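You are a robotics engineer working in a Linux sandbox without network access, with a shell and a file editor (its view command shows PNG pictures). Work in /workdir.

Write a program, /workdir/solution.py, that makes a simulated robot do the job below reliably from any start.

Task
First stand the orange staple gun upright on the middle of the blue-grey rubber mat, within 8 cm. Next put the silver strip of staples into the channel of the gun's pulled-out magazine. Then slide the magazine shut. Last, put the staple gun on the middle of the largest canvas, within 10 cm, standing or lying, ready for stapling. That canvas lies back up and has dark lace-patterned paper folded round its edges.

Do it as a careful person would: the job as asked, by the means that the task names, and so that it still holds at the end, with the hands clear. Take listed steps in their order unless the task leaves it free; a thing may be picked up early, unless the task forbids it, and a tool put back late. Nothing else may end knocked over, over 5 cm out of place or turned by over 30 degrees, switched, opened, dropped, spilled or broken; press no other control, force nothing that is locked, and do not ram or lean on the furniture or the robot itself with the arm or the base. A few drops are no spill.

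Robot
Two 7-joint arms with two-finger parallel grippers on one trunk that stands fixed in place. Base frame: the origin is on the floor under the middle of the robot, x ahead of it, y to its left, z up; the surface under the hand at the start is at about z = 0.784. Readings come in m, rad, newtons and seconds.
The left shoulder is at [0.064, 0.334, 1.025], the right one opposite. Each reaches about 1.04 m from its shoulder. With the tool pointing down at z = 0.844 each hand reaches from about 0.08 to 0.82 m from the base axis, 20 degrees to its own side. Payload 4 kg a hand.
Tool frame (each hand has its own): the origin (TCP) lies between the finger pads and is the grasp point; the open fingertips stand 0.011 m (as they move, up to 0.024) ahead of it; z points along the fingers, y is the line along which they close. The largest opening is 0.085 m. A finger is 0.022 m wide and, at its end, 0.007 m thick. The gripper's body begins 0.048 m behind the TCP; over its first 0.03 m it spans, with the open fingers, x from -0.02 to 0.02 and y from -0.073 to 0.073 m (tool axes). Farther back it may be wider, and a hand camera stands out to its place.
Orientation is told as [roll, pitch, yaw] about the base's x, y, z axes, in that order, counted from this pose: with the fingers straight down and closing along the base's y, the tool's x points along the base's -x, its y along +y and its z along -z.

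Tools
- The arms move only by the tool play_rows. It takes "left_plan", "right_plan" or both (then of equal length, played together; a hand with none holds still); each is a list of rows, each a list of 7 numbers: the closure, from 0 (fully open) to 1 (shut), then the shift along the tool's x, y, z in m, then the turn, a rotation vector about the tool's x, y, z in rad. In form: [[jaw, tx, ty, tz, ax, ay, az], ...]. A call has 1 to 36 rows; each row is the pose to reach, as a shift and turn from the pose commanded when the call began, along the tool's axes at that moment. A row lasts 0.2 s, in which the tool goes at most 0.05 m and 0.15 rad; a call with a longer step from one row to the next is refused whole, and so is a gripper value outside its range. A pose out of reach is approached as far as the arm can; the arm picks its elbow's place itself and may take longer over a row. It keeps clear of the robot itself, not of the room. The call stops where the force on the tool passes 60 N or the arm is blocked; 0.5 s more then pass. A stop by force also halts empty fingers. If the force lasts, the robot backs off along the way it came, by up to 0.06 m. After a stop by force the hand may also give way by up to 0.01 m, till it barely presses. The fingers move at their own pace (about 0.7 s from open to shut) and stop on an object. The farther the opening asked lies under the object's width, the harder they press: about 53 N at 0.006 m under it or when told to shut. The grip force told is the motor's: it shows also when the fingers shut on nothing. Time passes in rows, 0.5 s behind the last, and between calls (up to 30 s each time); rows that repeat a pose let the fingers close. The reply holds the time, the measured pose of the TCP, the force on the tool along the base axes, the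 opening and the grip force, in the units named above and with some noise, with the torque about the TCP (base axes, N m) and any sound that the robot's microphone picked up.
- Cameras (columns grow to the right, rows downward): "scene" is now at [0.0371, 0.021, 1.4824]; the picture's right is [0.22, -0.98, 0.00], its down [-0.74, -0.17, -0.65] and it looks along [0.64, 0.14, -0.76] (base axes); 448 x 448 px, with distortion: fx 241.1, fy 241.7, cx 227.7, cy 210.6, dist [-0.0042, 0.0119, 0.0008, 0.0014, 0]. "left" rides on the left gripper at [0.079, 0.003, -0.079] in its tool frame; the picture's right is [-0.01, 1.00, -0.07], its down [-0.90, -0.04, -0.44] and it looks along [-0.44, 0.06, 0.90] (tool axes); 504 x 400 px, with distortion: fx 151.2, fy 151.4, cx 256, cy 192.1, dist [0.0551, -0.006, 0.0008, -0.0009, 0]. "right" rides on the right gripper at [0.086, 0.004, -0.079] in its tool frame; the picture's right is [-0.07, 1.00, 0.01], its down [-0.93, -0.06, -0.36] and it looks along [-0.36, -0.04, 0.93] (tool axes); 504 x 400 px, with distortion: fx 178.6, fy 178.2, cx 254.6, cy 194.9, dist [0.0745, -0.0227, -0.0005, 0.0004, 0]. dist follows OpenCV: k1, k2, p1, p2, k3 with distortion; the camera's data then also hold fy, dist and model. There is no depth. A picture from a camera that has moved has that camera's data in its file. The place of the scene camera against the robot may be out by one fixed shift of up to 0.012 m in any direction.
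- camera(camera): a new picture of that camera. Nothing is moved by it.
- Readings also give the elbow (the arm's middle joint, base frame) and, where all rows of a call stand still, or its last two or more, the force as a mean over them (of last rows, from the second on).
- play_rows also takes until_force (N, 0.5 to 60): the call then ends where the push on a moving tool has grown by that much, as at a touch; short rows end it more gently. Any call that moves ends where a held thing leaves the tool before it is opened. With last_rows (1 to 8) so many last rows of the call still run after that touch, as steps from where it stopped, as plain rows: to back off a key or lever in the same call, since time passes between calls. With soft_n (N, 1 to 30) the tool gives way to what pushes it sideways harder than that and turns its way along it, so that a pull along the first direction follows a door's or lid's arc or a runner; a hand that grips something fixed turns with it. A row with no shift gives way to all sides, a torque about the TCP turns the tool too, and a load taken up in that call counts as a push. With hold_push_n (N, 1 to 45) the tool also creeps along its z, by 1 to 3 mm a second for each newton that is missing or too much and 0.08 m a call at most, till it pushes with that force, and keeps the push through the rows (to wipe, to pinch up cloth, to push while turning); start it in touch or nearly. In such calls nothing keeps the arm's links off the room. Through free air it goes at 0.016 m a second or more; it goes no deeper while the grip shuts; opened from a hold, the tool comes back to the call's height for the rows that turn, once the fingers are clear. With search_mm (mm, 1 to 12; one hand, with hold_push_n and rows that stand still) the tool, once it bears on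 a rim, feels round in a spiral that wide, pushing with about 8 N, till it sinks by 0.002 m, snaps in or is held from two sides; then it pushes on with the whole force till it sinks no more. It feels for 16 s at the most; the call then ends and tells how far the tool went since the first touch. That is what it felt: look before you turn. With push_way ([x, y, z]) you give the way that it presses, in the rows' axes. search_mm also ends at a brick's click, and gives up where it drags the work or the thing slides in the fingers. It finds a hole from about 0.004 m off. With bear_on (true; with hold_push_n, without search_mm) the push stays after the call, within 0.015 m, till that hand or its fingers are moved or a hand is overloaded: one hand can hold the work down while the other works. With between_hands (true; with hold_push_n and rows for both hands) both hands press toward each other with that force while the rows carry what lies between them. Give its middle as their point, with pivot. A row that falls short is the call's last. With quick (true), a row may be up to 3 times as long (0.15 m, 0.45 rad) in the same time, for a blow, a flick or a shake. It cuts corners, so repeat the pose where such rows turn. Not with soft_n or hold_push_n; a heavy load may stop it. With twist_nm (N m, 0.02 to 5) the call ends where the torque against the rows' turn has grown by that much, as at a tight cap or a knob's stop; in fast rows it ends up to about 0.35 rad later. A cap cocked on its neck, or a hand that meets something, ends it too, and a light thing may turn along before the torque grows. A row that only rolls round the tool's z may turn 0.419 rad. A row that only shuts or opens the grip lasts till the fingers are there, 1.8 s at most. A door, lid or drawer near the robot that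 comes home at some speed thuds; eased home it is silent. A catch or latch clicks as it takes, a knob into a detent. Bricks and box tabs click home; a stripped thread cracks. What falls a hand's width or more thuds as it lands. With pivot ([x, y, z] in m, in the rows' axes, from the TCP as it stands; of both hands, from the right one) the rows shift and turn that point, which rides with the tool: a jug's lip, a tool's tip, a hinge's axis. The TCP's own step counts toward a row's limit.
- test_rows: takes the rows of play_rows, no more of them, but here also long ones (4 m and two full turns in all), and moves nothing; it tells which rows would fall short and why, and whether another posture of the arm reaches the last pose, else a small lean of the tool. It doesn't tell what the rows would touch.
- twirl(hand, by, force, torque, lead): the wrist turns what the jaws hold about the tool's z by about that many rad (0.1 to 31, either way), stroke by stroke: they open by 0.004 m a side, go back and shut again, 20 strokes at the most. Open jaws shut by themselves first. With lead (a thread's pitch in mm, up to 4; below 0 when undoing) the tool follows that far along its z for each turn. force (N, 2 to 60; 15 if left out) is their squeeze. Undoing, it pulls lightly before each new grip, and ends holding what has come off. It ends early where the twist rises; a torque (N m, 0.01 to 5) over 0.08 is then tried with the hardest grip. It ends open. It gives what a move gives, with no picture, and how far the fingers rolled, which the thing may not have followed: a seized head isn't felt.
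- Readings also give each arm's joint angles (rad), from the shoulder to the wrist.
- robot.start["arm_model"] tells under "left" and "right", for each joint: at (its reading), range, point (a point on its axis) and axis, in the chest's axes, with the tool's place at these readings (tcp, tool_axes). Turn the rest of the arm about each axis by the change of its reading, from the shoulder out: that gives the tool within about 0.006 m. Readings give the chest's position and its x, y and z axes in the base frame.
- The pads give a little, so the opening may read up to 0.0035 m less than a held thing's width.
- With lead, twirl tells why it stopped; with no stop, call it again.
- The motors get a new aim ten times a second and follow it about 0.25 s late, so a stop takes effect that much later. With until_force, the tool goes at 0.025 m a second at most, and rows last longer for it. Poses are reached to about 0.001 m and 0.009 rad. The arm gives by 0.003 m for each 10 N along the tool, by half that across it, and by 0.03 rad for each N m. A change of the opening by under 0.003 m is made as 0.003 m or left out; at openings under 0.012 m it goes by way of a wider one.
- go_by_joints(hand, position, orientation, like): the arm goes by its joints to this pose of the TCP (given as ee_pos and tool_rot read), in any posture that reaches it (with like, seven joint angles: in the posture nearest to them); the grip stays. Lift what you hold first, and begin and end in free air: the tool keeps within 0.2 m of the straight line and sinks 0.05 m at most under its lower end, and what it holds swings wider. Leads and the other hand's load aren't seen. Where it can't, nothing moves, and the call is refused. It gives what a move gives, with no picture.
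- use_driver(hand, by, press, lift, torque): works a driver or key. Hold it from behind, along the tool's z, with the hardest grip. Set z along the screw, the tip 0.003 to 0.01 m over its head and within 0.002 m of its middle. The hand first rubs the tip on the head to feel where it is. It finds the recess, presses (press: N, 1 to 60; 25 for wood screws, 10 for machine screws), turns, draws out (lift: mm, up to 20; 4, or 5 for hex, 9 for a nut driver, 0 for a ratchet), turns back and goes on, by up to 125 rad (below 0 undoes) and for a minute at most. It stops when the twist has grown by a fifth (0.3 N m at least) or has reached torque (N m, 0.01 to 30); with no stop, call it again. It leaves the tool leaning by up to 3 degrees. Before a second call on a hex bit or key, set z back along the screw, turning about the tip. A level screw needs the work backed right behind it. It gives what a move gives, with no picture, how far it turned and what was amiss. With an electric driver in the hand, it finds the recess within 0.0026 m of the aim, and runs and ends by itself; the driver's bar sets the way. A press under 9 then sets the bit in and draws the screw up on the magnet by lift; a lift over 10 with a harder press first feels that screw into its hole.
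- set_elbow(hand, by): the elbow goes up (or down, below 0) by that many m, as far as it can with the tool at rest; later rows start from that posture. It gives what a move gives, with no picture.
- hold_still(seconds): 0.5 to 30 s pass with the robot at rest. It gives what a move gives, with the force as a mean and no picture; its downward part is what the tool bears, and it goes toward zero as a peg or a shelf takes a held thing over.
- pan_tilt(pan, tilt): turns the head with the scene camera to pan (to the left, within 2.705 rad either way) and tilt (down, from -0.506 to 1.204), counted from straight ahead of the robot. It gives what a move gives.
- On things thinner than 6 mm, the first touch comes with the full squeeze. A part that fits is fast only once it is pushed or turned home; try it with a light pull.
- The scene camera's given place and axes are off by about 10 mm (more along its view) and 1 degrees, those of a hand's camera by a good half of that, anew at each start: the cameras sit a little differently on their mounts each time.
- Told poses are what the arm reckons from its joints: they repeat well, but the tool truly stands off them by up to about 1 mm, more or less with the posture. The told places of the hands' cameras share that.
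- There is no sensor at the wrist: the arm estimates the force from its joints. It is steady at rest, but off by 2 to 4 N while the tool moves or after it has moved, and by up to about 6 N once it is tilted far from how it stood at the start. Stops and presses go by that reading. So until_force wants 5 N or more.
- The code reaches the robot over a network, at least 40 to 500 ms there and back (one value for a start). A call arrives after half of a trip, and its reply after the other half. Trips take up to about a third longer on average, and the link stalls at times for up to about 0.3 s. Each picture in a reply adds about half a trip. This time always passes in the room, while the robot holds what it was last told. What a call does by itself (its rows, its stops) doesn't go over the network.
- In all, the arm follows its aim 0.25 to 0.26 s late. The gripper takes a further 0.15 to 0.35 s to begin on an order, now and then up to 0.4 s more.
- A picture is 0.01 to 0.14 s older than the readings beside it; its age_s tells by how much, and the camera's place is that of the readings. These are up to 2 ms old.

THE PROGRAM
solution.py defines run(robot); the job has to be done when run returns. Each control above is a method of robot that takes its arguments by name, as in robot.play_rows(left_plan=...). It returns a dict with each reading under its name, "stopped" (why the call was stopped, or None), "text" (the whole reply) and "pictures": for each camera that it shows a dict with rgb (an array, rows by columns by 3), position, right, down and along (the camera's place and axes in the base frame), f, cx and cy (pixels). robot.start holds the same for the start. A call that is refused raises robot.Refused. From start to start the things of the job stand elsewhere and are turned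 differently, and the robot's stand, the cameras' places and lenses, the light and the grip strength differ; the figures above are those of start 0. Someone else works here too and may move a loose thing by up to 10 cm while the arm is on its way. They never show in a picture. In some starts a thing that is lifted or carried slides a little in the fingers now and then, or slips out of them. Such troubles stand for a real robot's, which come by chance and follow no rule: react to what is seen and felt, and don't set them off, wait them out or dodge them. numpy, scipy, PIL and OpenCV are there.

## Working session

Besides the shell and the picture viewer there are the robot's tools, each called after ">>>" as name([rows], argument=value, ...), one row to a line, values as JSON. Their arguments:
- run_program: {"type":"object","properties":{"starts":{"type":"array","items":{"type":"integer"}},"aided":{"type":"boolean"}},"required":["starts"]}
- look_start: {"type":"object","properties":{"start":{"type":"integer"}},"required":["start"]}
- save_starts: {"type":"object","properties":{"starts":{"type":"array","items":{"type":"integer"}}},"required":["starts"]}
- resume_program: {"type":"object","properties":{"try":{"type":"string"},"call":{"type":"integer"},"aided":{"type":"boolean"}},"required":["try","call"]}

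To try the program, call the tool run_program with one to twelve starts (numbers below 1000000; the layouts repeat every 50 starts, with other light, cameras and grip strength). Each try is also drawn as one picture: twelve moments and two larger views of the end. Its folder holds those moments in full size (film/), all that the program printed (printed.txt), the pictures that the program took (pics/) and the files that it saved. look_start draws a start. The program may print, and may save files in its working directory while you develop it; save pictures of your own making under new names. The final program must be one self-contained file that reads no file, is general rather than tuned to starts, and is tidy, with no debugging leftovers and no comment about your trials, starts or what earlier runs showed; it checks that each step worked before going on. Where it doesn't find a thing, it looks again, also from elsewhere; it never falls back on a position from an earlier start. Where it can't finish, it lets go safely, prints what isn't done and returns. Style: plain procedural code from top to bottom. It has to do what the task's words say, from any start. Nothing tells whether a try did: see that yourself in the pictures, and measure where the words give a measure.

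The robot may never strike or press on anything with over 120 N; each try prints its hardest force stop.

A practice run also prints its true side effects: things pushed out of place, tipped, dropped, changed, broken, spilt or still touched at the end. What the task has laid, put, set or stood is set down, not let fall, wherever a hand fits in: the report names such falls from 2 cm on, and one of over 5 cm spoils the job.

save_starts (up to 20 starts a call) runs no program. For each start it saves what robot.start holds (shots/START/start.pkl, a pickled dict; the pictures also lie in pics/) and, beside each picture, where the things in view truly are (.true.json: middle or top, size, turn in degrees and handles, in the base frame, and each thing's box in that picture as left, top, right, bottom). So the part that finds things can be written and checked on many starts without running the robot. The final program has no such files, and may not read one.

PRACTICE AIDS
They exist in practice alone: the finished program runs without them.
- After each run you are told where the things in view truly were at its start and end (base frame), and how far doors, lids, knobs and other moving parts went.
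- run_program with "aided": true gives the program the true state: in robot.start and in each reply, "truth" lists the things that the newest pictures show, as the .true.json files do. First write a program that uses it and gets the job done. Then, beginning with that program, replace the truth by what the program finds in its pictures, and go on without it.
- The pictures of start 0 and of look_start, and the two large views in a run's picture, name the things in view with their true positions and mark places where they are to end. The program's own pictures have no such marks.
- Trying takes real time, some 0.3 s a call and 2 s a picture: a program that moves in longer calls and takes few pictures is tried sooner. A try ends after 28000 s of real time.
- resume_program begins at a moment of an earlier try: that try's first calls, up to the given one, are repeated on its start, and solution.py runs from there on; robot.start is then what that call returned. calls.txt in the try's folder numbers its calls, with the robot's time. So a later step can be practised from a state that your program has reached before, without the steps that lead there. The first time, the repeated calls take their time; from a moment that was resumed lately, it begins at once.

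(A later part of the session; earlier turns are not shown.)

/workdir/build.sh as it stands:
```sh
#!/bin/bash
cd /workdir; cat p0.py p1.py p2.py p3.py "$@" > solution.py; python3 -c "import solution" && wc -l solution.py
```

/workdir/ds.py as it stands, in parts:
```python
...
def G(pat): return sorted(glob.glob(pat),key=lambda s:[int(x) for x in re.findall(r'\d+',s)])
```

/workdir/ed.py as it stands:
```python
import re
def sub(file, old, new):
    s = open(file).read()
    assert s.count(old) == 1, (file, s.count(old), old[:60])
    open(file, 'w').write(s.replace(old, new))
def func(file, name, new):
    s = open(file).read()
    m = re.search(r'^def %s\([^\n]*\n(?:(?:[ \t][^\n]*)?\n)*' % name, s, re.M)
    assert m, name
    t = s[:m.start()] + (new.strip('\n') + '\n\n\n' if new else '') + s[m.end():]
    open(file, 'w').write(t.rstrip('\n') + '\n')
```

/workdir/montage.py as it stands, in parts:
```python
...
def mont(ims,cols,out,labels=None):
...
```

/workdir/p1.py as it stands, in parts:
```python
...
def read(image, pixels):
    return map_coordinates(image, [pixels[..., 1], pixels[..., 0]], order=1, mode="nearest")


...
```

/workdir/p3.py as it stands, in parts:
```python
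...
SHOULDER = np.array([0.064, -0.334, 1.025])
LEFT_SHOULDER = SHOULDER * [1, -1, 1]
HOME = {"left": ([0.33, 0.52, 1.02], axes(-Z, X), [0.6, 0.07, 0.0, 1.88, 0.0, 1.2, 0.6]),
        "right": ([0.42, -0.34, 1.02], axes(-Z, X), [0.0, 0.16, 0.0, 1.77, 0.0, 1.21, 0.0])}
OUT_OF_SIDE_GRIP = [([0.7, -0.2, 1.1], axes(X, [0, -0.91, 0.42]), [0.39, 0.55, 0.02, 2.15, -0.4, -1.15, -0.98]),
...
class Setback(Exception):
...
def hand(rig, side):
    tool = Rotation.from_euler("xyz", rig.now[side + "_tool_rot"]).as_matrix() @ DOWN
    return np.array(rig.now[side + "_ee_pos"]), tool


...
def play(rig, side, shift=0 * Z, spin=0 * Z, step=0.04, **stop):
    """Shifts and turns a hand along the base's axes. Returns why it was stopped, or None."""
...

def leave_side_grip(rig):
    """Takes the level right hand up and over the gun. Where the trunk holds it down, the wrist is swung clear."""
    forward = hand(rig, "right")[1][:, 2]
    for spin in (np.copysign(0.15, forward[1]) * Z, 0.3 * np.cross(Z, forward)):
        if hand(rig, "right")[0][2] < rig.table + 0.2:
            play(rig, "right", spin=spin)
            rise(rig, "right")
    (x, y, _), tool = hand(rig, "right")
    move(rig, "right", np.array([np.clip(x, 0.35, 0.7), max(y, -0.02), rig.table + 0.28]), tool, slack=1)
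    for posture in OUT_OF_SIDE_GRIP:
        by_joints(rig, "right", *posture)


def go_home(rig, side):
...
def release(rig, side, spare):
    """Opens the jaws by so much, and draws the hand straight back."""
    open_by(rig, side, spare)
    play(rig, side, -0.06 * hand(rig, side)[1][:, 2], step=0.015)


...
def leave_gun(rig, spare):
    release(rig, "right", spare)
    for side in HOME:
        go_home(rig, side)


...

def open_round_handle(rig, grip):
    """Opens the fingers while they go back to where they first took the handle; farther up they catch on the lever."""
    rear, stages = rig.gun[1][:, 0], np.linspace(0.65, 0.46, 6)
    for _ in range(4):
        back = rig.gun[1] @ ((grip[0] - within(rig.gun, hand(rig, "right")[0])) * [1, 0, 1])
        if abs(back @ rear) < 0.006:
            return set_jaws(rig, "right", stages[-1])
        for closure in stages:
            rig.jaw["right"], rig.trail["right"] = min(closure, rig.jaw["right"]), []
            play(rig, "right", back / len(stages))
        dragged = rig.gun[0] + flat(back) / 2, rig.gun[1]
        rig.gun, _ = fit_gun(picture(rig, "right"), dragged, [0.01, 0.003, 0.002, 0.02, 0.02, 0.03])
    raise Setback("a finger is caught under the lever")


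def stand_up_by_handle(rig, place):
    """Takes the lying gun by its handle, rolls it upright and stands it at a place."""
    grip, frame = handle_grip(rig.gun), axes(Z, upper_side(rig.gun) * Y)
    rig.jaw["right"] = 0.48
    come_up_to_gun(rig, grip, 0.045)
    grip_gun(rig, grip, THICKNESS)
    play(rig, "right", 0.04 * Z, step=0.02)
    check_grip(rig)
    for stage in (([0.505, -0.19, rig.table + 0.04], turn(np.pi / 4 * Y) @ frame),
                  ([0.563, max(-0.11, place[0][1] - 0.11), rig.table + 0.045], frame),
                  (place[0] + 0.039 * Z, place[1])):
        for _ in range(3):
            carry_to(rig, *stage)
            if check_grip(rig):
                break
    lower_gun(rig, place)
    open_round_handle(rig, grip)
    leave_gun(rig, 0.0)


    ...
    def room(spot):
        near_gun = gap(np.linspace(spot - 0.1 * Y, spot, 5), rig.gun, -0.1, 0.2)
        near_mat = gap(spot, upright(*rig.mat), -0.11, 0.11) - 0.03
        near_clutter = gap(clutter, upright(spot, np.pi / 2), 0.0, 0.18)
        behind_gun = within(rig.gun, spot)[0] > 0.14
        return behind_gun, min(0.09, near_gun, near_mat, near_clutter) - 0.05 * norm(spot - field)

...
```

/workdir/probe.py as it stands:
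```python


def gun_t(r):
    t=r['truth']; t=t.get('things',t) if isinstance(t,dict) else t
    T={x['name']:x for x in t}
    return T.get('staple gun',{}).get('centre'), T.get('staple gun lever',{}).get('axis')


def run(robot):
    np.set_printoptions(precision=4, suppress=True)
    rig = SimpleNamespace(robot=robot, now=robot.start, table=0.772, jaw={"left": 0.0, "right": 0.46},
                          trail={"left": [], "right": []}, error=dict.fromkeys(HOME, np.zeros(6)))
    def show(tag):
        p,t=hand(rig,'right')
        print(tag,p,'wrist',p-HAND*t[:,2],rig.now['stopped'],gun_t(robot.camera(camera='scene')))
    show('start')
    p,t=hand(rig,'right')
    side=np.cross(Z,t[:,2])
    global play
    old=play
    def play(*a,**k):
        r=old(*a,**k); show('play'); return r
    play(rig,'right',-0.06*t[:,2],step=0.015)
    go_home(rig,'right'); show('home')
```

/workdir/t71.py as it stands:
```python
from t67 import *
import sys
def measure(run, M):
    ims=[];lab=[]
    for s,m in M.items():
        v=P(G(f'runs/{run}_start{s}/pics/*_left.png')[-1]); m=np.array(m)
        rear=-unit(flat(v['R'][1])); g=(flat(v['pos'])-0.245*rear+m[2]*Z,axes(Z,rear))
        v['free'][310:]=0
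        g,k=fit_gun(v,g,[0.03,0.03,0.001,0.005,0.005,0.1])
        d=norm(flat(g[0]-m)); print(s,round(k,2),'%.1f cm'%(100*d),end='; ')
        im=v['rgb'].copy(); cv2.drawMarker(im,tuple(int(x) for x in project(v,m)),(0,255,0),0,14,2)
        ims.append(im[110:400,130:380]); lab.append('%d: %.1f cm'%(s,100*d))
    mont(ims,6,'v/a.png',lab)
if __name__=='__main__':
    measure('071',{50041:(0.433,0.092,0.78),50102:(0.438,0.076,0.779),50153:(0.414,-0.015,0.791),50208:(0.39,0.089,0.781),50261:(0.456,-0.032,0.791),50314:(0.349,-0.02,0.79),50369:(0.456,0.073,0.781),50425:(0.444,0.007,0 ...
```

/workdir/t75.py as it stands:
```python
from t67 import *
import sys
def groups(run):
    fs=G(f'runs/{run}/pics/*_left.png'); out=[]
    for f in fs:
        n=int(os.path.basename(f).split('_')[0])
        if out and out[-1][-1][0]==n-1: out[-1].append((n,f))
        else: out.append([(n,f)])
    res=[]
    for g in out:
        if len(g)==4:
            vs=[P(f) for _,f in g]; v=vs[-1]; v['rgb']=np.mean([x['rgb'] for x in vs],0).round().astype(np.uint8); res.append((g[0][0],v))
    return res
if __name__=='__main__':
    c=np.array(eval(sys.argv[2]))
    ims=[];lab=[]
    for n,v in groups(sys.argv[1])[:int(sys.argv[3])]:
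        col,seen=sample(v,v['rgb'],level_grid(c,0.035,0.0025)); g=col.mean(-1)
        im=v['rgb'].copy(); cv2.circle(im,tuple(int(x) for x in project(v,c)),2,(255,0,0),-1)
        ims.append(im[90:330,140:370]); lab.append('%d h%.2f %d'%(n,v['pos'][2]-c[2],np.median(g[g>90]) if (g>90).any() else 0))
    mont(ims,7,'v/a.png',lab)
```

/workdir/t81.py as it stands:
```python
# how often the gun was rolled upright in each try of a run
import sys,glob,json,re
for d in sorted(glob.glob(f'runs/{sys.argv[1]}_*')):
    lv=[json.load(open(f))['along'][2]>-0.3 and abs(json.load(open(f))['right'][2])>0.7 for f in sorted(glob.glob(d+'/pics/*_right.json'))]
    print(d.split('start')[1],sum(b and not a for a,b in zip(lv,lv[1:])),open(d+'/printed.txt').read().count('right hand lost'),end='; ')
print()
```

>>> run_program(starts=[58042,58092,58142,58192,58210,58264,58304,58368,58444,58499,58505,58551])

```text
start 58042: the program ran to its end; ended at 336 s after 195 calls; force stops 0; side effects: none; picture: runs/089_start58042/film.png
truly, at the start (base frame, m): staple gun middle [0.529, -0.15, 0.786], turned -155.0 degrees; iron rest top [0.321, 0.054, 0.777], turned -164.0 degrees; strip of staples middle [0.34, 0.5, 0.776], turned 143.0 degrees; staple channel top [0.462, -0.009, 0.786], turned -155.0 degrees; staple magazine middle [0.465, 0.008, 0.785], slid to 0.095 (shut 0.0, open 0.095); large canvas middle [0.798, 0.182, 0.78], turned 179.0 degrees; staple gun lever middle [0.605, -0.138, 0.785], turned to -0.0 degrees (shut 0.0, open 27.0); silicone iron rest middle [0.321, 0.054, 0.775], turned -164.0 degrees
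truly, at the end (base frame, m): staple gun middle [0.785, 0.17, 0.832], turned -45.0 degrees; iron rest top [0.32, 0.054, 0.777], turned -164.0 degrees; strip of staples middle [16.009, -29.646, -100.004], turned -169.0 degrees; staple channel top [0.821, 0.206, 0.776], turned -45.0 degrees; staple magazine middle [0.833, 0.218, 0.781], slid to 0.0 (shut 0.0, open 0.095); large canvas middle [0.798, 0.182, 0.78], turned 179.0 degrees; staple lifter middle [0.582, 0.571, 0.783], turned -2.0 degrees; staple box middle [0.526, 0.656, 0.782], turned -77.0 degrees; pine offcut middle [0.485, 0.803, 0.782], turned 44.0 degrees; small canvas middle [0.706, -0.548, 0.78], turned -82.0 degrees; teal dotted cotton middle [0.707, -0.548, 0.772], its own corners [[0.551, -0.432, 0.772], [0.59, -0.7, 0.772], [0.859, -0.663, 0.772], [0.82, -0.395, 0.772]], 100% lying open
truly, parts that move: staple magazine slides from 0 (shut) to 95 (open) mm: 95 at the start, 0 to 95 on the way, 0 at the end; staple gun lever turns from 0 (shut) to 27 (open) degrees: -0 at the start, -0 to -0 on the way, -0 at the end

start 58092: the program ran to its end; ended at 463 s after 293 calls; force stops 0; side effects: none; picture: runs/089_start58092/film.png
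truly, at the start (base frame, m): staple gun middle [0.53, -0.15, 0.786], turned -155.0 degrees; iron rest top [0.321, 0.054, 0.777], turned -164.0 degrees; strip of staples middle [0.34, 0.5, 0.776], turned 143.0 degrees; staple channel top [0.462, -0.009, 0.786], turned -155.0 degrees; staple magazine middle [0.465, 0.008, 0.785], slid to 0.095 (shut 0.0, open 0.095); large canvas middle [0.798, 0.182, 0.78], turned 179.0 degrees; staple gun lever middle [0.606, -0.139, 0.785], turned to -0.0 degrees (shut 0.0, open 27.0); silicone iron rest middle [0.321, 0.054, 0.775], turned -164.0 degrees
truly, at the end (base frame, m): staple gun middle [0.791, 0.175, 0.832], turned -45.0 degrees; iron rest top [0.32, 0.054, 0.777], turned -164.0 degrees; strip of staples middle [16.009, -29.646, -100.004], turned -169.0 degrees; staple channel top [0.827, 0.212, 0.776], turned -45.0 degrees; staple magazine middle [0.839, 0.224, 0.781], slid to 0.0 (shut 0.0, open 0.095); large canvas middle [0.798, 0.182, 0.78], turned 179.0 degrees; staple lifter middle [0.582, 0.571, 0.783], turned -2.0 degrees; staple box middle [0.526, 0.656, 0.782], turned -77.0 degrees; pine offcut middle [0.485, 0.803, 0.782], turned 44.0 degrees; small canvas middle [0.706, -0.548, 0.78], turned -82.0 degrees; teal dotted cotton middle [0.707, -0.548, 0.772], its own corners [[0.551, -0.432, 0.772], [0.59, -0.7, 0.772], [0.859, -0.663, 0.772], [0.82, -0.395, 0.772]], 100% lying open
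truly, parts that move: staple magazine slides from 0 (shut) to 95 (open) mm: 95 at the start, -0 to 95 on the way, 0 at the end; staple gun lever turns from 0 (shut) to 27 (open) degrees: -0 at the start, -0 to -0 on the way, -0 at the end
Setback while loading the strip: the left hand lost its hold

start 58142: the program ran to its end; ended at 350 s after 193 calls; force stops 0; side effects: none; picture: runs/089_start58142/film.png
truly, at the start (base frame, m): staple gun middle [0.529, -0.15, 0.786], turned -155.0 degrees; iron rest top [0.321, 0.054, 0.777], turned -164.0 degrees; strip of staples middle [0.34, 0.5, 0.776], turned 143.0 degrees; staple channel top [0.462, -0.009, 0.786], turned -155.0 degrees; staple magazine middle [0.465, 0.008, 0.785], slid to 0.095 (shut 0.0, open 0.095); large canvas middle [0.798, 0.182, 0.78], turned 179.0 degrees; silicone iron rest middle [0.321, 0.054, 0.775], turned -164.0 degrees; staple gun lever middle [0.605, -0.138, 0.785], turned to -0.0 degrees (shut 0.0, open 27.0)
truly, at the end (base frame, m): staple gun middle [0.785, 0.17, 0.832], turned -45.0 degrees; iron rest top [0.318, 0.057, 0.777], turned -164.0 degrees; strip of staples middle [16.009, -29.646, -100.004], turned -170.0 degrees; staple channel top [0.821, 0.206, 0.776], turned -45.0 degrees; staple magazine middle [0.833, 0.218, 0.781], slid to 0.0 (shut 0.0, open 0.095); large canvas middle [0.798, 0.181, 0.78], turned 179.0 degrees; staple lifter middle [0.582, 0.571, 0.783], turned -2.0 degrees; staple box middle [0.526, 0.656, 0.782], turned -77.0 degrees; pine offcut middle [0.485, 0.803, 0.782], turned 44.0 degrees; small canvas middle [0.706, -0.548, 0.78], turned -82.0 degrees; teal dotted cotton middle [0.707, -0.548, 0.772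], its own corners [[0.551, -0.432, 0.772], [0.59, -0.7, 0.772], [0.859, -0.663, 0.772], [0.82, -0.395, 0.772]], 100% lying open
truly, parts that move: staple magazine slides from 0 (shut) to 95 (open) mm: 95 at the start, 0 to 95 on the way, 0 at the end; staple gun lever turns from 0 (shut) to 27 (open) degrees: -0 at the start, -0 to -0 on the way, -0 at the end

start 58192: the program ran to its end; ended at 464 s after 262 calls; force stops 0; side effects: none; picture: runs/089_start58192/film.png
truly, at the start (base frame, m): staple gun middle [0.529, -0.15, 0.786], turned -155.0 degrees; iron rest top [0.321, 0.054, 0.777], turned -164.0 degrees; strip of staples middle [0.34, 0.5, 0.776], turned 143.0 degrees; staple channel top [0.462, -0.009, 0.786], turned -155.0 degrees; staple magazine middle [0.465, 0.008, 0.785], slid to 0.095 (shut 0.0, open 0.095); large canvas middle [0.798, 0.182, 0.78], turned 179.0 degrees; staple gun lever middle [0.605, -0.138, 0.785], turned to -0.0 degrees (shut 0.0, open 27.0); silicone iron rest middle [0.321, 0.054, 0.775], turned -164.0 degrees; staple lifter middle [0.582, 0.571, 0.783], turned -2.0 degrees; claw hammer middle [0.682, 0.441, 0.786], turned 12.0 degrees; staple box middle [0.526, 0.656, 0.782], turned -77.0 degrees
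truly, at the end (base frame, m): staple gun middle [0.786, 0.173, 0.832], turned -45.0 degrees; iron rest top [0.32, 0.054, 0.777], turned -164.0 degrees; strip of staples middle [16.009, -29.646, -100.004], turned 171.0 degrees; staple channel top [0.822, 0.21, 0.776], turned -45.0 degrees; staple magazine middle [0.834, 0.222, 0.781], slid to 0.0 (shut 0.0, open 0.095); large canvas middle [0.798, 0.182, 0.78], turned 179.0 degrees; staple lifter middle [0.582, 0.571, 0.783], turned -2.0 degrees; staple box middle [0.526, 0.656, 0.782], turned -77.0 degrees; pine offcut middle [0.485, 0.803, 0.782], turned 44.0 degrees; small canvas middle [0.706, -0.548, 0.78], turned -82.0 degrees; teal dotted cotton middle [0.707, -0.548, 0.772], its own corners [[0.551, -0.432, 0.772], [0.59, -0.7, 0.772], [0.859, -0.663, 0.772], [0.82, -0.395, 0.772]], 100% lying open
truly, parts that move: staple magazine slides from 0 (shut) to 95 (open) mm: 95 at the start, -0 to 95 on the way, 0 at the end; staple gun lever turns from 0 (shut) to 27 (open) degrees: -0 at the start, -0 to -0 on the way, -0 at the end
Setback while standing the gun on the mat: the gun is no longer where it was seen

start 58210: the program ran to its end; ended at 341 s after 202 calls; force stops 0; side effects: none; picture: runs/089_start58210/film.png
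truly, at the start (base frame, m): staple gun middle [0.545, -0.191, 0.793], turned -154.0 degrees; iron rest top [0.347, -0.011, 0.785], turned 12.0 degrees; strip of staples middle [0.282, 0.249, 0.783], turned -171.0 degrees; staple channel top [0.477, -0.05, 0.793], turned -154.0 degrees; staple magazine middle [0.48, -0.033, 0.793], slid to 0.095 (shut 0.0, open 0.095); large canvas middle [0.832, 0.109, 0.788], turned -65.0 degrees; staple gun lever middle [0.621, -0.178, 0.793], turned to -0.0 degrees (shut 0.0, open 27.0); silicone iron rest middle [0.347, -0.011, 0.782], turned 12.0 degrees
truly, at the end (base frame, m): staple gun middle [0.83, 0.1, 0.84], turned -36.0 degrees; iron rest top [0.346, -0.011, 0.785], turned 12.0 degrees; strip of staples middle [16.201, -29.593, -99.997], turned 179.0 degrees; staple channel top [0.86, 0.141, 0.784], turned -36.0 degrees; staple magazine middle [0.87, 0.155, 0.788], slid to 0.0 (shut 0.0, open 0.095); large canvas middle [0.832, 0.109, 0.788], turned -65.0 degrees; staple box middle [0.521, 0.606, 0.789], turned -89.0 degrees; staple lifter middle [0.599, 0.52, 0.79], turned 9.0 degrees; pine offcut middle [0.52, 0.747, 0.789], turned -21.0 degrees; silicone iron rest middle [0.346, -0.011, 0.782], turned 12.0 degrees
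truly, parts that move: staple magazine slides from 0 (shut) to 95 (open) mm: 95 at the start, -0 to 95 on the way, 0 at the end; staple gun lever turns from 0 (shut) to 27 (open) degrees: -0 at the start, -0 to -0 on the way, -0 at the end
Setback while standing the gun on the mat: the gun is no longer where it was seen

start 58264: the program ran to its end; ended at 483 s after 303 calls; force stops 0; side effects: none; picture: runs/089_start58264/film.png
truly, at the start (base frame, m): staple gun middle [0.525, -0.284, 0.799], turned -162.0 degrees; iron rest top [0.349, -0.02, 0.79], turned -177.0 degrees; strip of staples middle [0.475, 0.16, 0.789], turned -26.0 degrees; staple channel top [0.475, -0.135, 0.799], turned -162.0 degrees; staple magazine middle [0.481, -0.119, 0.799], slid to 0.095 (shut 0.0, open 0.095); large canvas middle [0.903, -0.057, 0.793], turned 84.0 degrees; silicone iron rest middle [0.349, -0.02, 0.788], turned -177.0 degrees; staple gun lever middle [0.602, -0.282, 0.798], turned to -0.0 degrees (shut 0.0, open 27.0)
truly, at the end (base frame, m): staple gun middle [0.894, -0.056, 0.846], turned -51.0 degrees; iron rest top [0.349, -0.02, 0.79], turned -177.0 degrees; strip of staples middle [12.238, -31.468, -99.991], turned 10.0 degrees; staple channel top [0.934, -0.024, 0.789], turned -51.0 degrees; staple magazine middle [0.947, -0.014, 0.794], slid to 0.0 (shut 0.0, open 0.095); large canvas middle [0.903, -0.057, 0.793], turned 84.0 degrees; staple box middle [0.601, 0.527, 0.795], turned -113.0 degrees; pine offcut middle [0.578, 0.655, 0.795], turned -9.0 degrees; staple lifter middle [0.668, 0.418, 0.796], turned -5.0 degrees; silicone iron rest middle [0.349, -0.02, 0.788], turned -177.0 degrees
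truly, parts that move: staple magazine slides from 0 (shut) to 95 (open) mm: 95 at the start, -0 to 95 on the way, 0 at the end; staple gun lever turns from 0 (shut) to 27 (open) degrees: -0 at the start, -0 to -0 on the way, -0 at the end
Setback while loading the strip: the left hand lost its hold
Setback while loading the strip: the strip lies too close to the gun

start 58304: the program ran to its end; ended at 341 s after 191 calls; force stops 0; side effects: none; picture: runs/089_start58304/film.png
truly, at the start (base frame, m): staple gun middle [0.508, -0.284, 0.801], turned 165.0 degrees; iron rest top [0.353, -0.088, 0.791], turned 101.0 degrees; strip of staples middle [0.472, 0.324, 0.79], turned 43.0 degrees; staple channel top [0.45, -0.139, 0.804], turned 165.0 degrees; staple magazine middle [0.454, -0.122, 0.804], slid to 0.0948 (shut 0.0, open 0.095); large canvas middle [0.833, 0.012, 0.794], turned -63.0 degrees; staple gun lever middle [0.585, -0.278, 0.799], turned to -0.0 degrees (shut 0.0, open 27.0); silicone iron rest middle [0.353, -0.088, 0.789], turned 101.0 degrees; staple lifter middle [0.596, 0.425, 0.797], turned -2.0 degrees
truly, at the end (base frame, m): staple gun middle [0.835, 0.007, 0.847], turned -86.0 degrees; iron rest top [0.353, -0.088, 0.791], turned 101.0 degrees; strip of staples middle [13.977, -30.751, -99.99], turned -1.0 degrees; staple magazine middle [0.903, 0.011, 0.795], slid to 0.0 (shut 0.0, open 0.095); large canvas middle [0.834, 0.012, 0.794], turned -63.0 degrees; staple box middle [0.531, 0.527, 0.796], turned -73.0 degrees; staple lifter middle [0.596, 0.425, 0.797], turned -2.0 degrees; pine offcut middle [0.549, 0.651, 0.796], turned 29.0 degrees; silicone iron rest middle [0.353, -0.088,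 0.789], turned 101.0 degrees; sanding block middle [0.561, 0.771, 0.801], turned -4.0 degrees
truly, parts that move: staple magazine slides from 0 (shut) to 95 (open) mm: 94.8 at the start, -0 to 94.8 on the way, 0 at the end; staple gun lever turns from 0 (shut) to 27 (open) degrees: -0 at the start, -0 to -0 on the way, -0 at the end

start 58368: the program ran to its end; ended at 412 s after 193 calls; force stops 0; side effects: none; picture: runs/089_start58368/film.png
truly, at the start (base frame, m): staple gun middle [0.52, -0.249, 0.791], turned -163.0 degrees; iron rest top [0.368, -0.038, 0.782], turned -5.0 degrees; strip of staples middle [0.331, 0.314, 0.781], turned -95.0 degrees; staple channel top [0.474, -0.099, 0.791], turned -163.0 degrees; staple magazine middle [0.48, -0.083, 0.791], slid to 0.095 (shut 0.0, open 0.095); large canvas middle [0.765, 0.078, 0.785], turned 94.0 degrees; silicone iron rest middle [0.368, -0.038, 0.78], turned -5.0 degrees; staple gun lever middle [0.597, -0.248, 0.79], turned to -0.0 degrees (shut 0.0, open 27.0); black lace paper middle [0.763, 0.079, 0.781], its own corners [[0.927, -0.046, 0.794], [0.897, 0.24, 0.799], [0.602, 0.22, 0.777], [0.622, -0.067, 0.796]], 86% lying open
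truly, at the end (base frame, m): staple gun middle [0.757, 0.078, 0.838], turned -39.0 degrees; iron rest top [0.368, -0.038, 0.782], turned -5.0 degrees; strip of staples middle [11.482, -31.705, -99.999], turned 1.0 degrees; staple channel top [0.789, 0.118, 0.781], turned -39.0 degrees; staple magazine middle [0.8, 0.131, 0.786], slid to 0.0 (shut 0.0, open 0.095); large canvas middle [0.764, 0.077, 0.785], turned 94.0 degrees; staple box middle [0.629, 0.557, 0.787], turned -48.0 degrees; staple lifter middle [0.679, 0.457, 0.788], turned -10.0 degrees; silicone iron rest middle [0.368, -0.038, 0.78], turned -5.0 degrees; pine offcut middle [0.63, 0.703, 0.787], turned -47.0 degrees
truly, parts that move: staple magazine slides from 0 (shut) to 95 (open) mm: 95 at the start, 0 to 95 on the way, 0 at the end; staple gun lever turns from 0 (shut) to 27 (open) degrees: -0 at the start, -0 to -0 on the way, -0 at the end

start 58444: the program ran to its end; ended at 334 s after 188 calls; force stops 0; side effects: none; picture: runs/089_start58444/film.png
truly, at the start (base frame, m): staple gun middle [0.47, -0.275, 0.801], turned 161.0 degrees; iron rest top [0.347, -0.008, 0.792], turned -105.0 degrees; strip of staples middle [0.289, 0.407, 0.79], turned 32.0 degrees; staple channel top [0.424, -0.125, 0.804], turned 161.0 degrees; staple magazine middle [0.429, -0.109, 0.804], slid to 0.0948 (shut 0.0, open 0.095); large canvas middle [0.776, -0.027, 0.795], turned 152.0 degrees; staple gun lever middle [0.547, -0.274, 0.799], turned to -0.0 degrees (shut 0.0, open 27.0); silicone iron rest middle [0.347, -0.008, 0.789], turned -105.0 degrees
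truly, at the end (base frame, m): staple gun middle [0.757, -0.023, 0.847], turned -71.0 degrees; iron rest top [0.347, -0.007, 0.792], turned -105.0 degrees; strip of staples middle [11.492, -31.709, -99.99], turned 1.0 degrees; staple channel top [0.805, -0.006, 0.791], turned -71.0 degrees; staple magazine middle [0.821, -0.001, 0.796], slid to 0.0 (shut 0.0, open 0.095); large canvas middle [0.775, -0.027, 0.795], turned 152.0 degrees; staple box middle [0.559, 0.532, 0.796], turned -48.0 degrees; staple lifter middle [0.627, 0.427, 0.798], turned -6.0 degrees; pine offcut middle [0.575, 0.687, 0.796], turned -19.0 degrees; silicone iron rest middle [0.347, -0.007, 0.789], turned -105.0 degrees; sanding block middle [0.606, 0.773, 0.801], turned -9.0 degrees
truly, parts that move: staple magazine slides from 0 (shut) to 95 (open) mm: 94.8 at the start, 0 to 94.9 on the way, 0 at the end; staple gun lever turns from 0 (shut) to 27 (open) degrees: -0 at the start, -0 to -0 on the way, -0 at the end

start 58499: the program ran to its end; ended at 355 s after 191 calls; force stops 0; side effects: none; picture: runs/089_start58499/film.png
truly, at the start (base frame, m): staple gun middle [0.57, -0.179, 0.794], turned -153.0 degrees; iron rest top [0.359, 0.05, 0.785], turned 12.0 degrees; strip of staples middle [0.363, 0.388, 0.784], turned -118.0 degrees; staple channel top [0.498, -0.04, 0.794], turned -153.0 degrees; staple magazine middle [0.5, -0.023, 0.794], slid to 0.095 (shut 0.0, open 0.095); large canvas middle [0.829, 0.121, 0.788], turned 40.0 degrees; silicone iron rest middle [0.359, 0.05, 0.783], turned 12.0 degrees; staple gun lever middle [0.646, -0.164, 0.793], turned to -0.0 degrees (shut 0.0, open 27.0)
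truly, at the end (base frame, m): staple gun middle [0.828, 0.117, 0.841], turned -79.0 degrees; iron rest top [0.359, 0.05, 0.785], turned 12.0 degrees; strip of staples middle [17.16, -29.066, -99.996], turned -2.0 degrees; staple magazine middle [0.895, 0.13, 0.789], slid to 0.0 (shut 0.0, open 0.095); large canvas middle [0.829, 0.121, 0.788], turned 40.0 degrees; staple lifter middle [0.594, 0.531, 0.791], turned 2.0 degrees; staple box middle [0.514, 0.638, 0.79], turned -40.0 degrees; pine offcut middle [0.514, 0.768, 0.79], turned 13.0 degrees
truly, parts that move: staple magazine slides from 0 (shut) to 95 (open) mm: 95 at the start, -0 to 95 on the way, 0 at the end; staple gun lever turns from 0 (shut) to 27 (open) degrees: -0 at the start, -0 to -0 on the way, -0 at the end

start 58505: the program ran to its end; ended at 478 s after 254 calls; force stops 0; side effects: none; picture: runs/089_start58505/film.png
truly, at the start (base frame, m): staple gun middle [0.54, -0.257, 0.804], turned 163.0 degrees; iron rest top [0.397, -0.047, 0.795], turned 103.0 degrees; strip of staples middle [0.466, 0.155, 0.793], turned 171.0 degrees; staple channel top [0.488, -0.11, 0.807], turned 163.0 degrees; staple magazine middle [0.493, -0.093, 0.807], slid to 0.0949 (shut 0.0, open 0.095); large canvas middle [0.982, 0.049, 0.798], turned 93.0 degrees; silicone iron rest middle [0.397, -0.047, 0.792], turned 103.0 degrees; staple gun lever middle [0.616, -0.254, 0.802], turned to -0.0 degrees (shut 0.0, open 27.0)
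truly, at the end (base frame, m): staple gun middle [0.946, 0.026, 0.85], turned -46.0 degrees; iron rest top [0.397, -0.046, 0.795], turned 103.0 degrees; strip of staples middle [12.748, -31.25, -99.987], turned -180.0 degrees; staple channel top [0.983, 0.061, 0.794], turned -46.0 degrees; staple magazine middle [0.996, 0.073, 0.798], slid to 0.0 (shut 0.0, open 0.095); large canvas middle [0.987, 0.055, 0.798], turned 92.0 degrees; staple box middle [0.61, 0.555, 0.799], turned -112.0 degrees; staple lifter middle [0.664, 0.456, 0.8], turned -10.0 degrees; silicone iron rest middle [0.397, -0.046, 0.792], turned 103.0 degrees; pine offcut middle [0.581, 0.712, 0.799], turned -26.0 degrees
truly, parts that move: staple magazine slides from 0 (shut) to 95 (open) mm: 94.9 at the start, -0 to 94.9 on the way, 0 at the end; staple gun lever turns from 0 (shut) to 27 (open) degrees: -0 at the start, -0 to -0 on the way, -0 at the end
Setback while putting the gun on the canvas: the right hand lost its hold

start 58551: the program ran to its end; ended at 357 s after 185 calls; force stops 0; side effects: none; picture: runs/089_start58551/film.png
truly, at the start (base frame, m): staple gun middle [0.515, -0.257, 0.789], turned 162.0 degrees; iron rest top [0.398, -0.001, 0.779], turned -98.0 degrees; strip of staples middle [0.652, 0.203, 0.778], turned -178.0 degrees; staple channel top [0.464, -0.109, 0.792], turned 162.0 degrees; staple magazine middle [0.469, -0.092, 0.792], slid to 0.0949 (shut 0.0, open 0.095); large canvas middle [0.91, 0.03, 0.782], turned 86.0 degrees; silicone iron rest middle [0.398, -0.001, 0.777], turned -98.0 degrees; staple gun lever middle [0.592, -0.254, 0.787], turned to -0.0 degrees (shut 0.0, open 27.0)
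truly, at the end (base frame, m): staple gun middle [0.902, 0.036, 0.835], turned -51.0 degrees; iron rest top [0.398, -0.001, 0.779], turned -98.0 degrees; strip of staples middle [12.413, -31.37, -100.002], turned -175.0 degrees; staple channel top [0.941, 0.068, 0.779], turned -51.0 degrees; staple magazine middle [0.955, 0.079, 0.783], slid to 0.0 (shut 0.0, open 0.095); large canvas middle [0.91, 0.03, 0.782], turned 87.0 degrees; staple box middle [0.589, 0.554, 0.784], turned -151.0 degrees; staple lifter middle [0.651, 0.453, 0.785], turned -8.0 degrees; pine offcut middle [0.555, 0.71, 0.784], turned -13.0 degrees; silicone iron rest middle [0.398, -0.001, 0.777], turned -98.0 degrees
truly, parts that move: staple magazine slides from 0 (shut) to 95 (open) mm: 94.9 at the start, -0 to 95 on the way, 0 at the end; staple gun lever turns from 0 (shut) to 27 (open) degrees: -0 at the start, -0 to -0 on the way, -0 at the end
```

```bash
cd /workdir && python3 t81.py 089 && python3 -c "
from t71 import measure
m=(0.32,0.054,0.777)
measure('089',{58042:m,58092:m,58142:m,58192:m,58210:(0.347,-0.011,0.785),58264:(0.349,-0.02,0.79),58304:(0.353,-0.088,0.791),58368:(0.368,-0.038,0.782),58444:(0.347,-0.008,0.792),58499:(0.359,0.05,0.785),58505:(0.397,-0.047,0.795),58551:(0.398,-0.001,0.779)})"; echo; md5sum solution.py; grep -n -i -E "truth|open\(|pickle|debug|import " solution.py; python3 -m pyflakes solution.py 2>&1 | head -5
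python3 - <<'EOF'
from t75 import *
g=groups('089_start58192')
mont([v['rgb'][110:330,150:360] for n,v in g],7,'v/b.png',[str(n) for n,v in g])
EOF
```

```text
58042 1 0; 58092 1 0; 58142 1 0; 58192 2 0; 58210 1 0; 58264 1 0; 58304 1 0; 58368 1 0; 58444 1 0; 58499 1 0; 58505 1 1; 58551 1 0; 
58042 0.95 5.4 cm; 58092 0.38 3.8 cm; 58142 0.81 5.3 cm; 58192 0.74 4.4 cm; 58210 0.92 4.9 cm; 58264 0.86 4.7 cm; 58304 0.72 4.3 cm; 58368 0.85 2.6 cm; 58444 0.53 4.6 cm; 58499 0.64 3.9 cm; 58505 0.73 2.4 cm; 58551 0.94 2.4 cm; 
d25210050486946d46492216b82229d7  solution.py
5:from itertools import product
6:from types import SimpleNamespace
8:import cv2
9:import numpy as np
10:from numpy.linalg import norm
11:from scipy.ndimage import gaussian_filter, map_coordinates
12:from scipy.optimize import least_squares
13:from scipy.spatial.transform import Rotation
python3.13: No module named pyflakes
```

View /workdir/v/a.png

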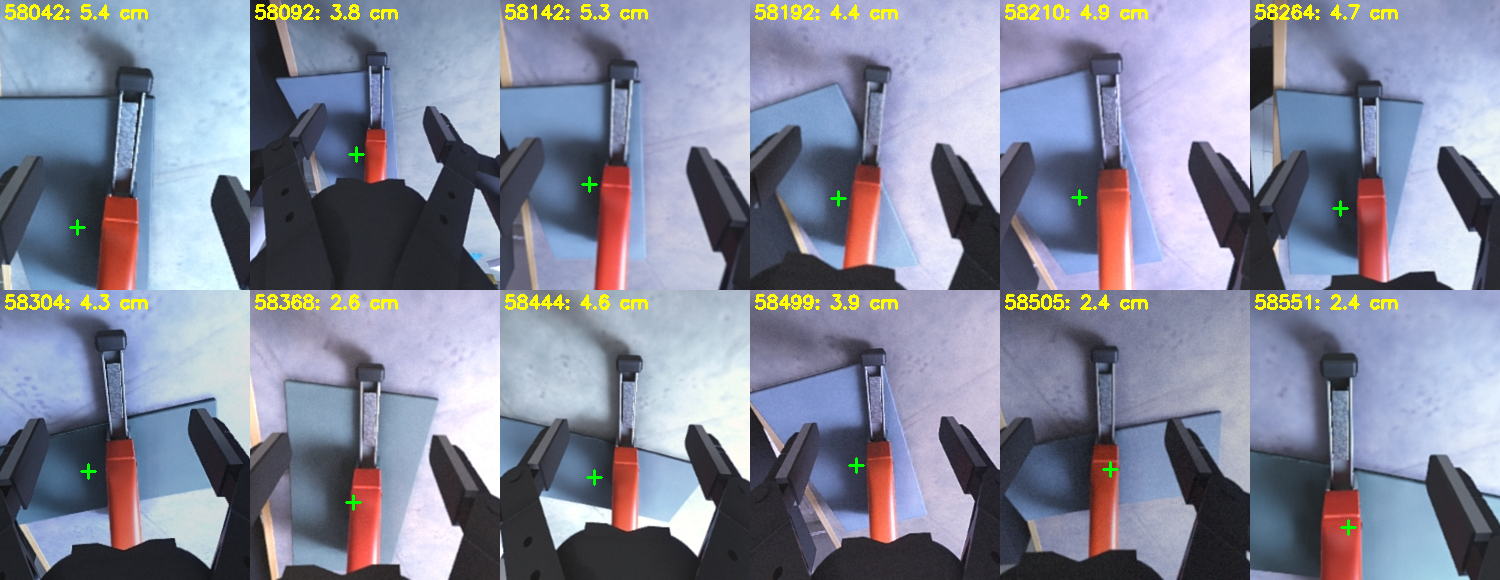

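View /workdir/v/b.png

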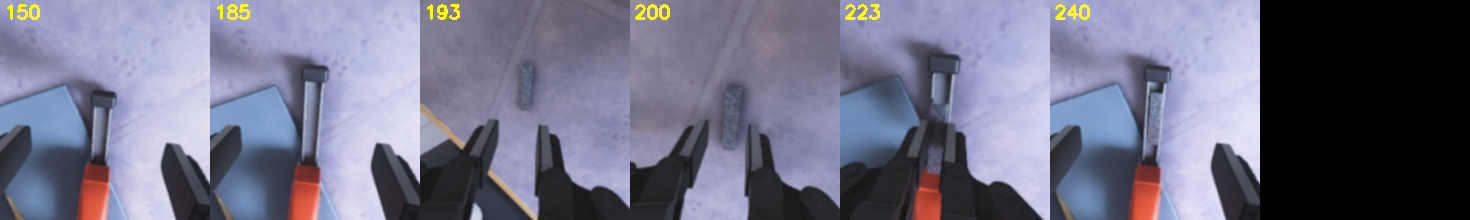

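```bash
cd /workdir && md5sum solution.py && python3 - <<'EOF'
from ds import *
from PIL import Image
import json
fs=G('runs/089_start58192/pics/*_right.png')[9:23]
mont([cv2.resize(np.array(Image.open(f).convert('RGB')),None,fx=0.45,fy=0.45) for f in fs],7,'v/b.png',[os.path.basename(f)[:3] for f in fs])
EOF
sed -n 62,88p runs/089_start58192/calls.txt | tr '\n' ';'
```

```text
d25210050486946d46492216b82229d7  solution.py
62 121.8 s hold_still;63 121.9 s camera;64 123.9 s play_rows;65 125.0 s hold_still;66 125.0 s camera;67 128.7 s play_rows;68 129.8 s hold_still;69 129.8 s camera;70 133.6 s play_rows;71 134.8 s play_rows;72 136.0 s play_rows;73 136.8 s play_rows;74 137.7 s play_rows;75 139.0 s play_rows;76 140.1 s play_rows;77 143.8 s go_by_joints;78 148.8 s go_by_joints;79 152.1 s go_by_joints;80 154.7 s play_rows;81 155.8 s hold_still;82 156.0 s camera;83 163.0 s play_rows;84 164.1 s hold_still;85 164.1 s camera;86 165.0 s play_rows;87 166.1 s hold_still;88 166.1 s camera;
```

View /workdir/v/b.png

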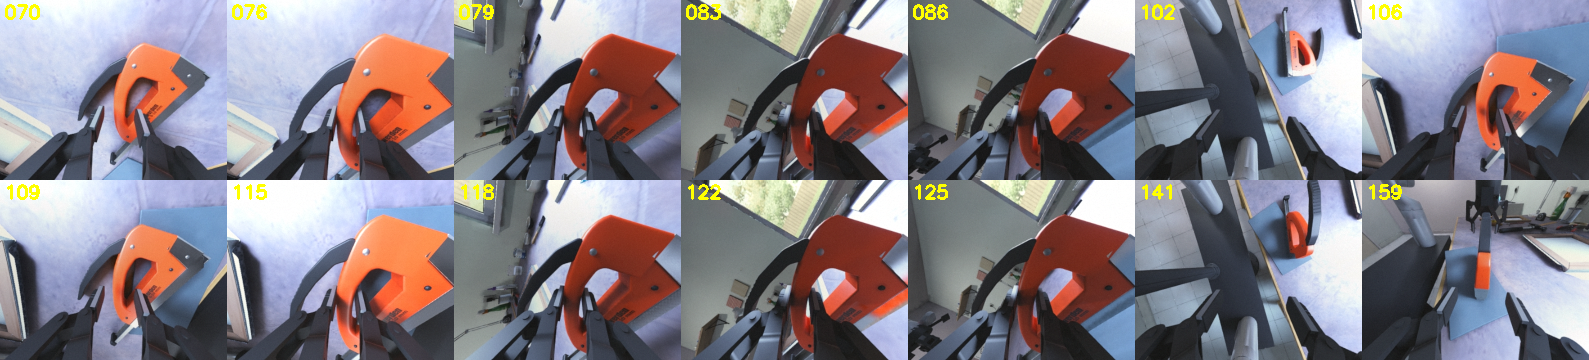

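```bash
cd /workdir && ./build.sh probe.py
```

```text
1419 solution.py
```

>>> resume_program(try="089_start58192", call=73, aided=true)

```text
start 58192: the program ran to its end; ended at 153 s after 11 calls; force stops 0; side effects: staple gun was dropped, not set down; staple gun was let fall 9 cm into its place; picture: runs/090_start58192/film.png
truly, at the start (base frame, m): staple gun middle [0.529, -0.15, 0.786], turned -155.0 degrees; iron rest top [0.321, 0.054, 0.777], turned -164.0 degrees; strip of staples middle [0.34, 0.5, 0.776], turned 143.0 degrees; staple channel top [0.462, -0.009, 0.786], turned -155.0 degrees; staple magazine middle [0.465, 0.008, 0.785], slid to 0.095 (shut 0.0, open 0.095); large canvas middle [0.798, 0.182, 0.78], turned 179.0 degrees; staple gun lever middle [0.605, -0.138, 0.785], turned to -0.0 degrees (shut 0.0, open 27.0); silicone iron rest middle [0.321, 0.054, 0.775], turned -164.0 degrees; staple lifter middle [0.582, 0.571, 0.783], turned -2.0 degrees; claw hammer middle [0.682, 0.441, 0.786], turned 12.0 degrees; staple box middle [0.526, 0.656, 0.782], turned -77.0 degrees
truly, at the end (base frame, m): staple gun middle [0.416, 0.039, 0.791], turned -164.0 degrees; iron rest top [0.32, 0.054, 0.777], turned -164.0 degrees; strip of staples middle [0.34, 0.5, 0.776], turned 143.0 degrees; staple channel top [0.406, 0.182, 0.789], turned -164.0 degrees; staple magazine middle [0.415, 0.196, 0.788], slid to 0.0809 (shut 0.0, open 0.095); large canvas middle [0.798, 0.182, 0.78], turned 179.0 degrees; staple lifter middle [0.582, 0.571, 0.783], turned -2.0 degrees; staple box middle [0.526, 0.656, 0.782], turned -77.0 degrees; pine offcut middle [0.485, 0.803, 0.782], turned 44.0 degrees; small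 canvas middle [0.706, -0.548, 0.78], turned -82.0 degrees; teal dotted cotton middle [0.707, -0.548, 0.772], its own corners [[0.551, -0.432, 0.772], [0.59, -0.7, 0.772], [0.859, -0.663, 0.772], [0.82, -0.395, 0.772]], 100% lying open; staple gun lever middle [0.49, 0.019, 0.786], turned to -0.0 degrees (shut 0.0, open 27.0)
truly, parts that move: staple magazine slides from 0 (shut) to 95 (open) mm: 95 at the start, 80.8 to 95 on the way, 80.9 at the end; staple gun lever turns from 0 (shut) to 27 (open) degrees: -0 at the start, -0 to -0 on the way, -0 at the end
start [0.3443 0.0529 0.8677] wrist [ 0.0393 -0.0025  0.8668] None ([0.362, 0.047, 0.837], [-0.98, -0.17, 0.0])
play [0.3289 0.0504 0.8678] wrist [ 0.0239 -0.0048  0.8672] None ([0.362, 0.047, 0.837], [-0.98, -0.17, 0.0])
play [0.3292 0.0503 0.9818] wrist [ 0.0241 -0.0047  0.9817] None ([0.415, 0.039, 0.791], [0.03, 0.01, 1.0])
play [0.3505 0.0504 1.053 ] wrist [ 0.0455 -0.0048  1.0524] None ([0.416, 0.039, 0.791], [0.06, 0.02, 1.0])
home [ 0.4198 -0.3399  1.0199] wrist [ 0.4192 -0.339   1.3299] None ([0.416, 0.039, 0.791], [0.06, 0.02, 1.0])
```

```bash
cd /workdir && ./build.sh && md5sum solution.py
```

```text
1395 solution.py
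d25210050486946d46492216b82229d7  solution.py
```

```bash
cd /workdir && cat > e_.py <<'EOF'
from ed import sub
sub('p3.py','''LEFT_SHOULDER = SHOULDER * [1, -1, 1]
''','''LEFT_SHOULDER = SHOULDER * [1, -1, 1]
TRUNK = np.array([-0.19, 0.0, 0.0])
''')
sub('p3.py','''def leave_side_grip(rig):
    """Takes the level right hand up and over the gun. Where the trunk holds it down, the wrist is swung clear."""
    forward = hand(rig, "right")[1][:, 2]
    for spin in (np.copysign(0.15, forward[1]) * Z, 0.3 * np.cross(Z, forward)):
''','''def swing_from_trunk(position, tool):
    """The turn of a level hand about its fingers that takes its wrist away from the trunk."""
    return np.copysign(0.15, np.cross(position - TRUNK, tool[:, 2])[2]) * Z


def leave_side_grip(rig):
    """Takes the level right hand up and over the gun. Where the trunk holds it down, the wrist is swung clear."""
    position, tool = hand(rig, "right")
    for spin in (swing_from_trunk(position, tool), 0.3 * np.cross(Z, tool[:, 2])):
''')
sub('p3.py','''def stand_up_by_handle(rig, place):''','''def leave_handle(rig):
    """Draws the fingers out of the handle. Where the trunk stops the wrist, it is swung aside for more room."""
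    position, tool = hand(rig, "right")
    release(rig, "right", 0.0)
    for allowed in (0.005, 0.012):
        lack = 0.038 - (position - hand(rig, "right")[0]) @ tool[:, 2]
        if lack > allowed:
            play(rig, "right", spin=swing_from_trunk(position, tool))
            play(rig, "right", -lack * tool[:, 2], step=0.004)
    go_home(rig, "right")


def stand_up_by_handle(rig, place):''')
sub('p3.py','''    open_round_handle(rig, grip)
    leave_gun(rig, 0.0)
''','''    open_round_handle(rig, grip)
    leave_handle(rig)
''')
EOF
PYTHONPATH=. python3 e_.py
python3 - <<'EOF'
s=open('/workdir/probe.py').read()
s=s[:s.index("    play(rig,'right',-0.06")]+'''    leave_handle(rig); show('home')
'''
open('/workdir/probe.py','w').write(s)
EOF
./build.sh probe.py
```

```text
1436 solution.py
```

>>> resume_program(try="089_start58192", call=72, aided=true)

```text
start 58192: the program ran to its end; ended at 156 s after 17 calls; force stops 0; side effects: none; picture: runs/091_start58192/film.png
truly, at the start (base frame, m): staple gun middle [0.529, -0.15, 0.786], turned -155.0 degrees; iron rest top [0.321, 0.054, 0.777], turned -164.0 degrees; strip of staples middle [0.34, 0.5, 0.776], turned 143.0 degrees; staple channel top [0.462, -0.009, 0.786], turned -155.0 degrees; staple magazine middle [0.465, 0.008, 0.785], slid to 0.095 (shut 0.0, open 0.095); large canvas middle [0.798, 0.182, 0.78], turned 179.0 degrees; staple gun lever middle [0.605, -0.138, 0.785], turned to -0.0 degrees (shut 0.0, open 27.0); silicone iron rest middle [0.321, 0.054, 0.775], turned -164.0 degrees; staple lifter middle [0.582, 0.571, 0.783], turned -2.0 degrees; claw hammer middle [0.682, 0.441, 0.786], turned 12.0 degrees; staple box middle [0.526, 0.656, 0.782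], turned -77.0 degrees
truly, at the end (base frame, m): staple gun middle [0.362, 0.047, 0.837], turned 10.0 degrees; iron rest top [0.321, 0.054, 0.777], turned -164.0 degrees; strip of staples middle [0.34, 0.5, 0.776], turned 143.0 degrees; staple channel top [0.337, 0.191, 0.781], turned 10.0 degrees; staple magazine middle [0.334, 0.208, 0.785], slid to 0.095 (shut 0.0, open 0.095); large canvas middle [0.798, 0.182, 0.78], turned 179.0 degrees; staple lifter middle [0.582, 0.571, 0.783], turned -2.0 degrees; staple box middle [0.526, 0.656, 0.782], turned -77.0 degrees; pine offcut middle [0.485, 0.803, 0.782], turned 44.0 degrees; staple gun lever middle [0.361, 0.053, 0.914], turned to -0.0 degrees (shut 0.0, open 27.0); small canvas middle [0.706, -0.548, 0.78], turned -82.0 degrees; teal dotted cotton middle [0.707, -0.548, 0.772], its own corners [[0.551, -0.432, 0.772], [0.59, -0.7, 0.772], [0.859, -0.663, 0.772], [0.82, -0.395, 0.772]], 100% lying open
truly, parts that move: staple magazine slides from 0 (shut) to 95 (open) mm: 95 at the start, 95 to 95 on the way, 95 at the end; staple gun lever turns from 0 (shut) to 27 (open) degrees: -0 at the start, -0 to -0 on the way, -0 at the end
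start [0.3443 0.053  0.8679] wrist [ 0.0392 -0.0018  0.867 ] None ([0.362, 0.047, 0.837], [-0.98, -0.17, 0.0])
play [0.3443 0.0529 0.8677] wrist [ 0.0393 -0.0025  0.8668] None ([0.362, 0.047, 0.837], [-0.98, -0.17, 0.0])
play [0.3295 0.0506 0.8677] wrist [ 0.0244 -0.0045  0.8674] None ([0.362, 0.047, 0.837], [-0.98, -0.17, 0.0])
play [0.3288 0.0498 0.8677] wrist [ 0.0354 -0.0502  0.8676] None ([0.362, 0.047, 0.837], [-0.98, -0.17, 0.0])
play [0.3068 0.0462 0.8674] wrist [ 0.0132 -0.0532  0.8673] None ([0.362, 0.047, 0.837], [-0.98, -0.17, 0.0])
play [0.307  0.0458 0.9829] wrist [ 0.0133 -0.0533  0.9834] None ([0.362, 0.047, 0.837], [-0.98, -0.17, 0.0])
play [0.3492 0.0466 1.0517] wrist [ 0.0555 -0.0525  1.0516] None ([0.362, 0.047, 0.837], [-0.98, -0.17, 0.0])
home [ 0.4199 -0.3406  1.02  ] wrist [ 0.4193 -0.3406  1.33  ] None ([0.362, 0.047, 0.837], [-0.98, -0.17, 0.0])
```

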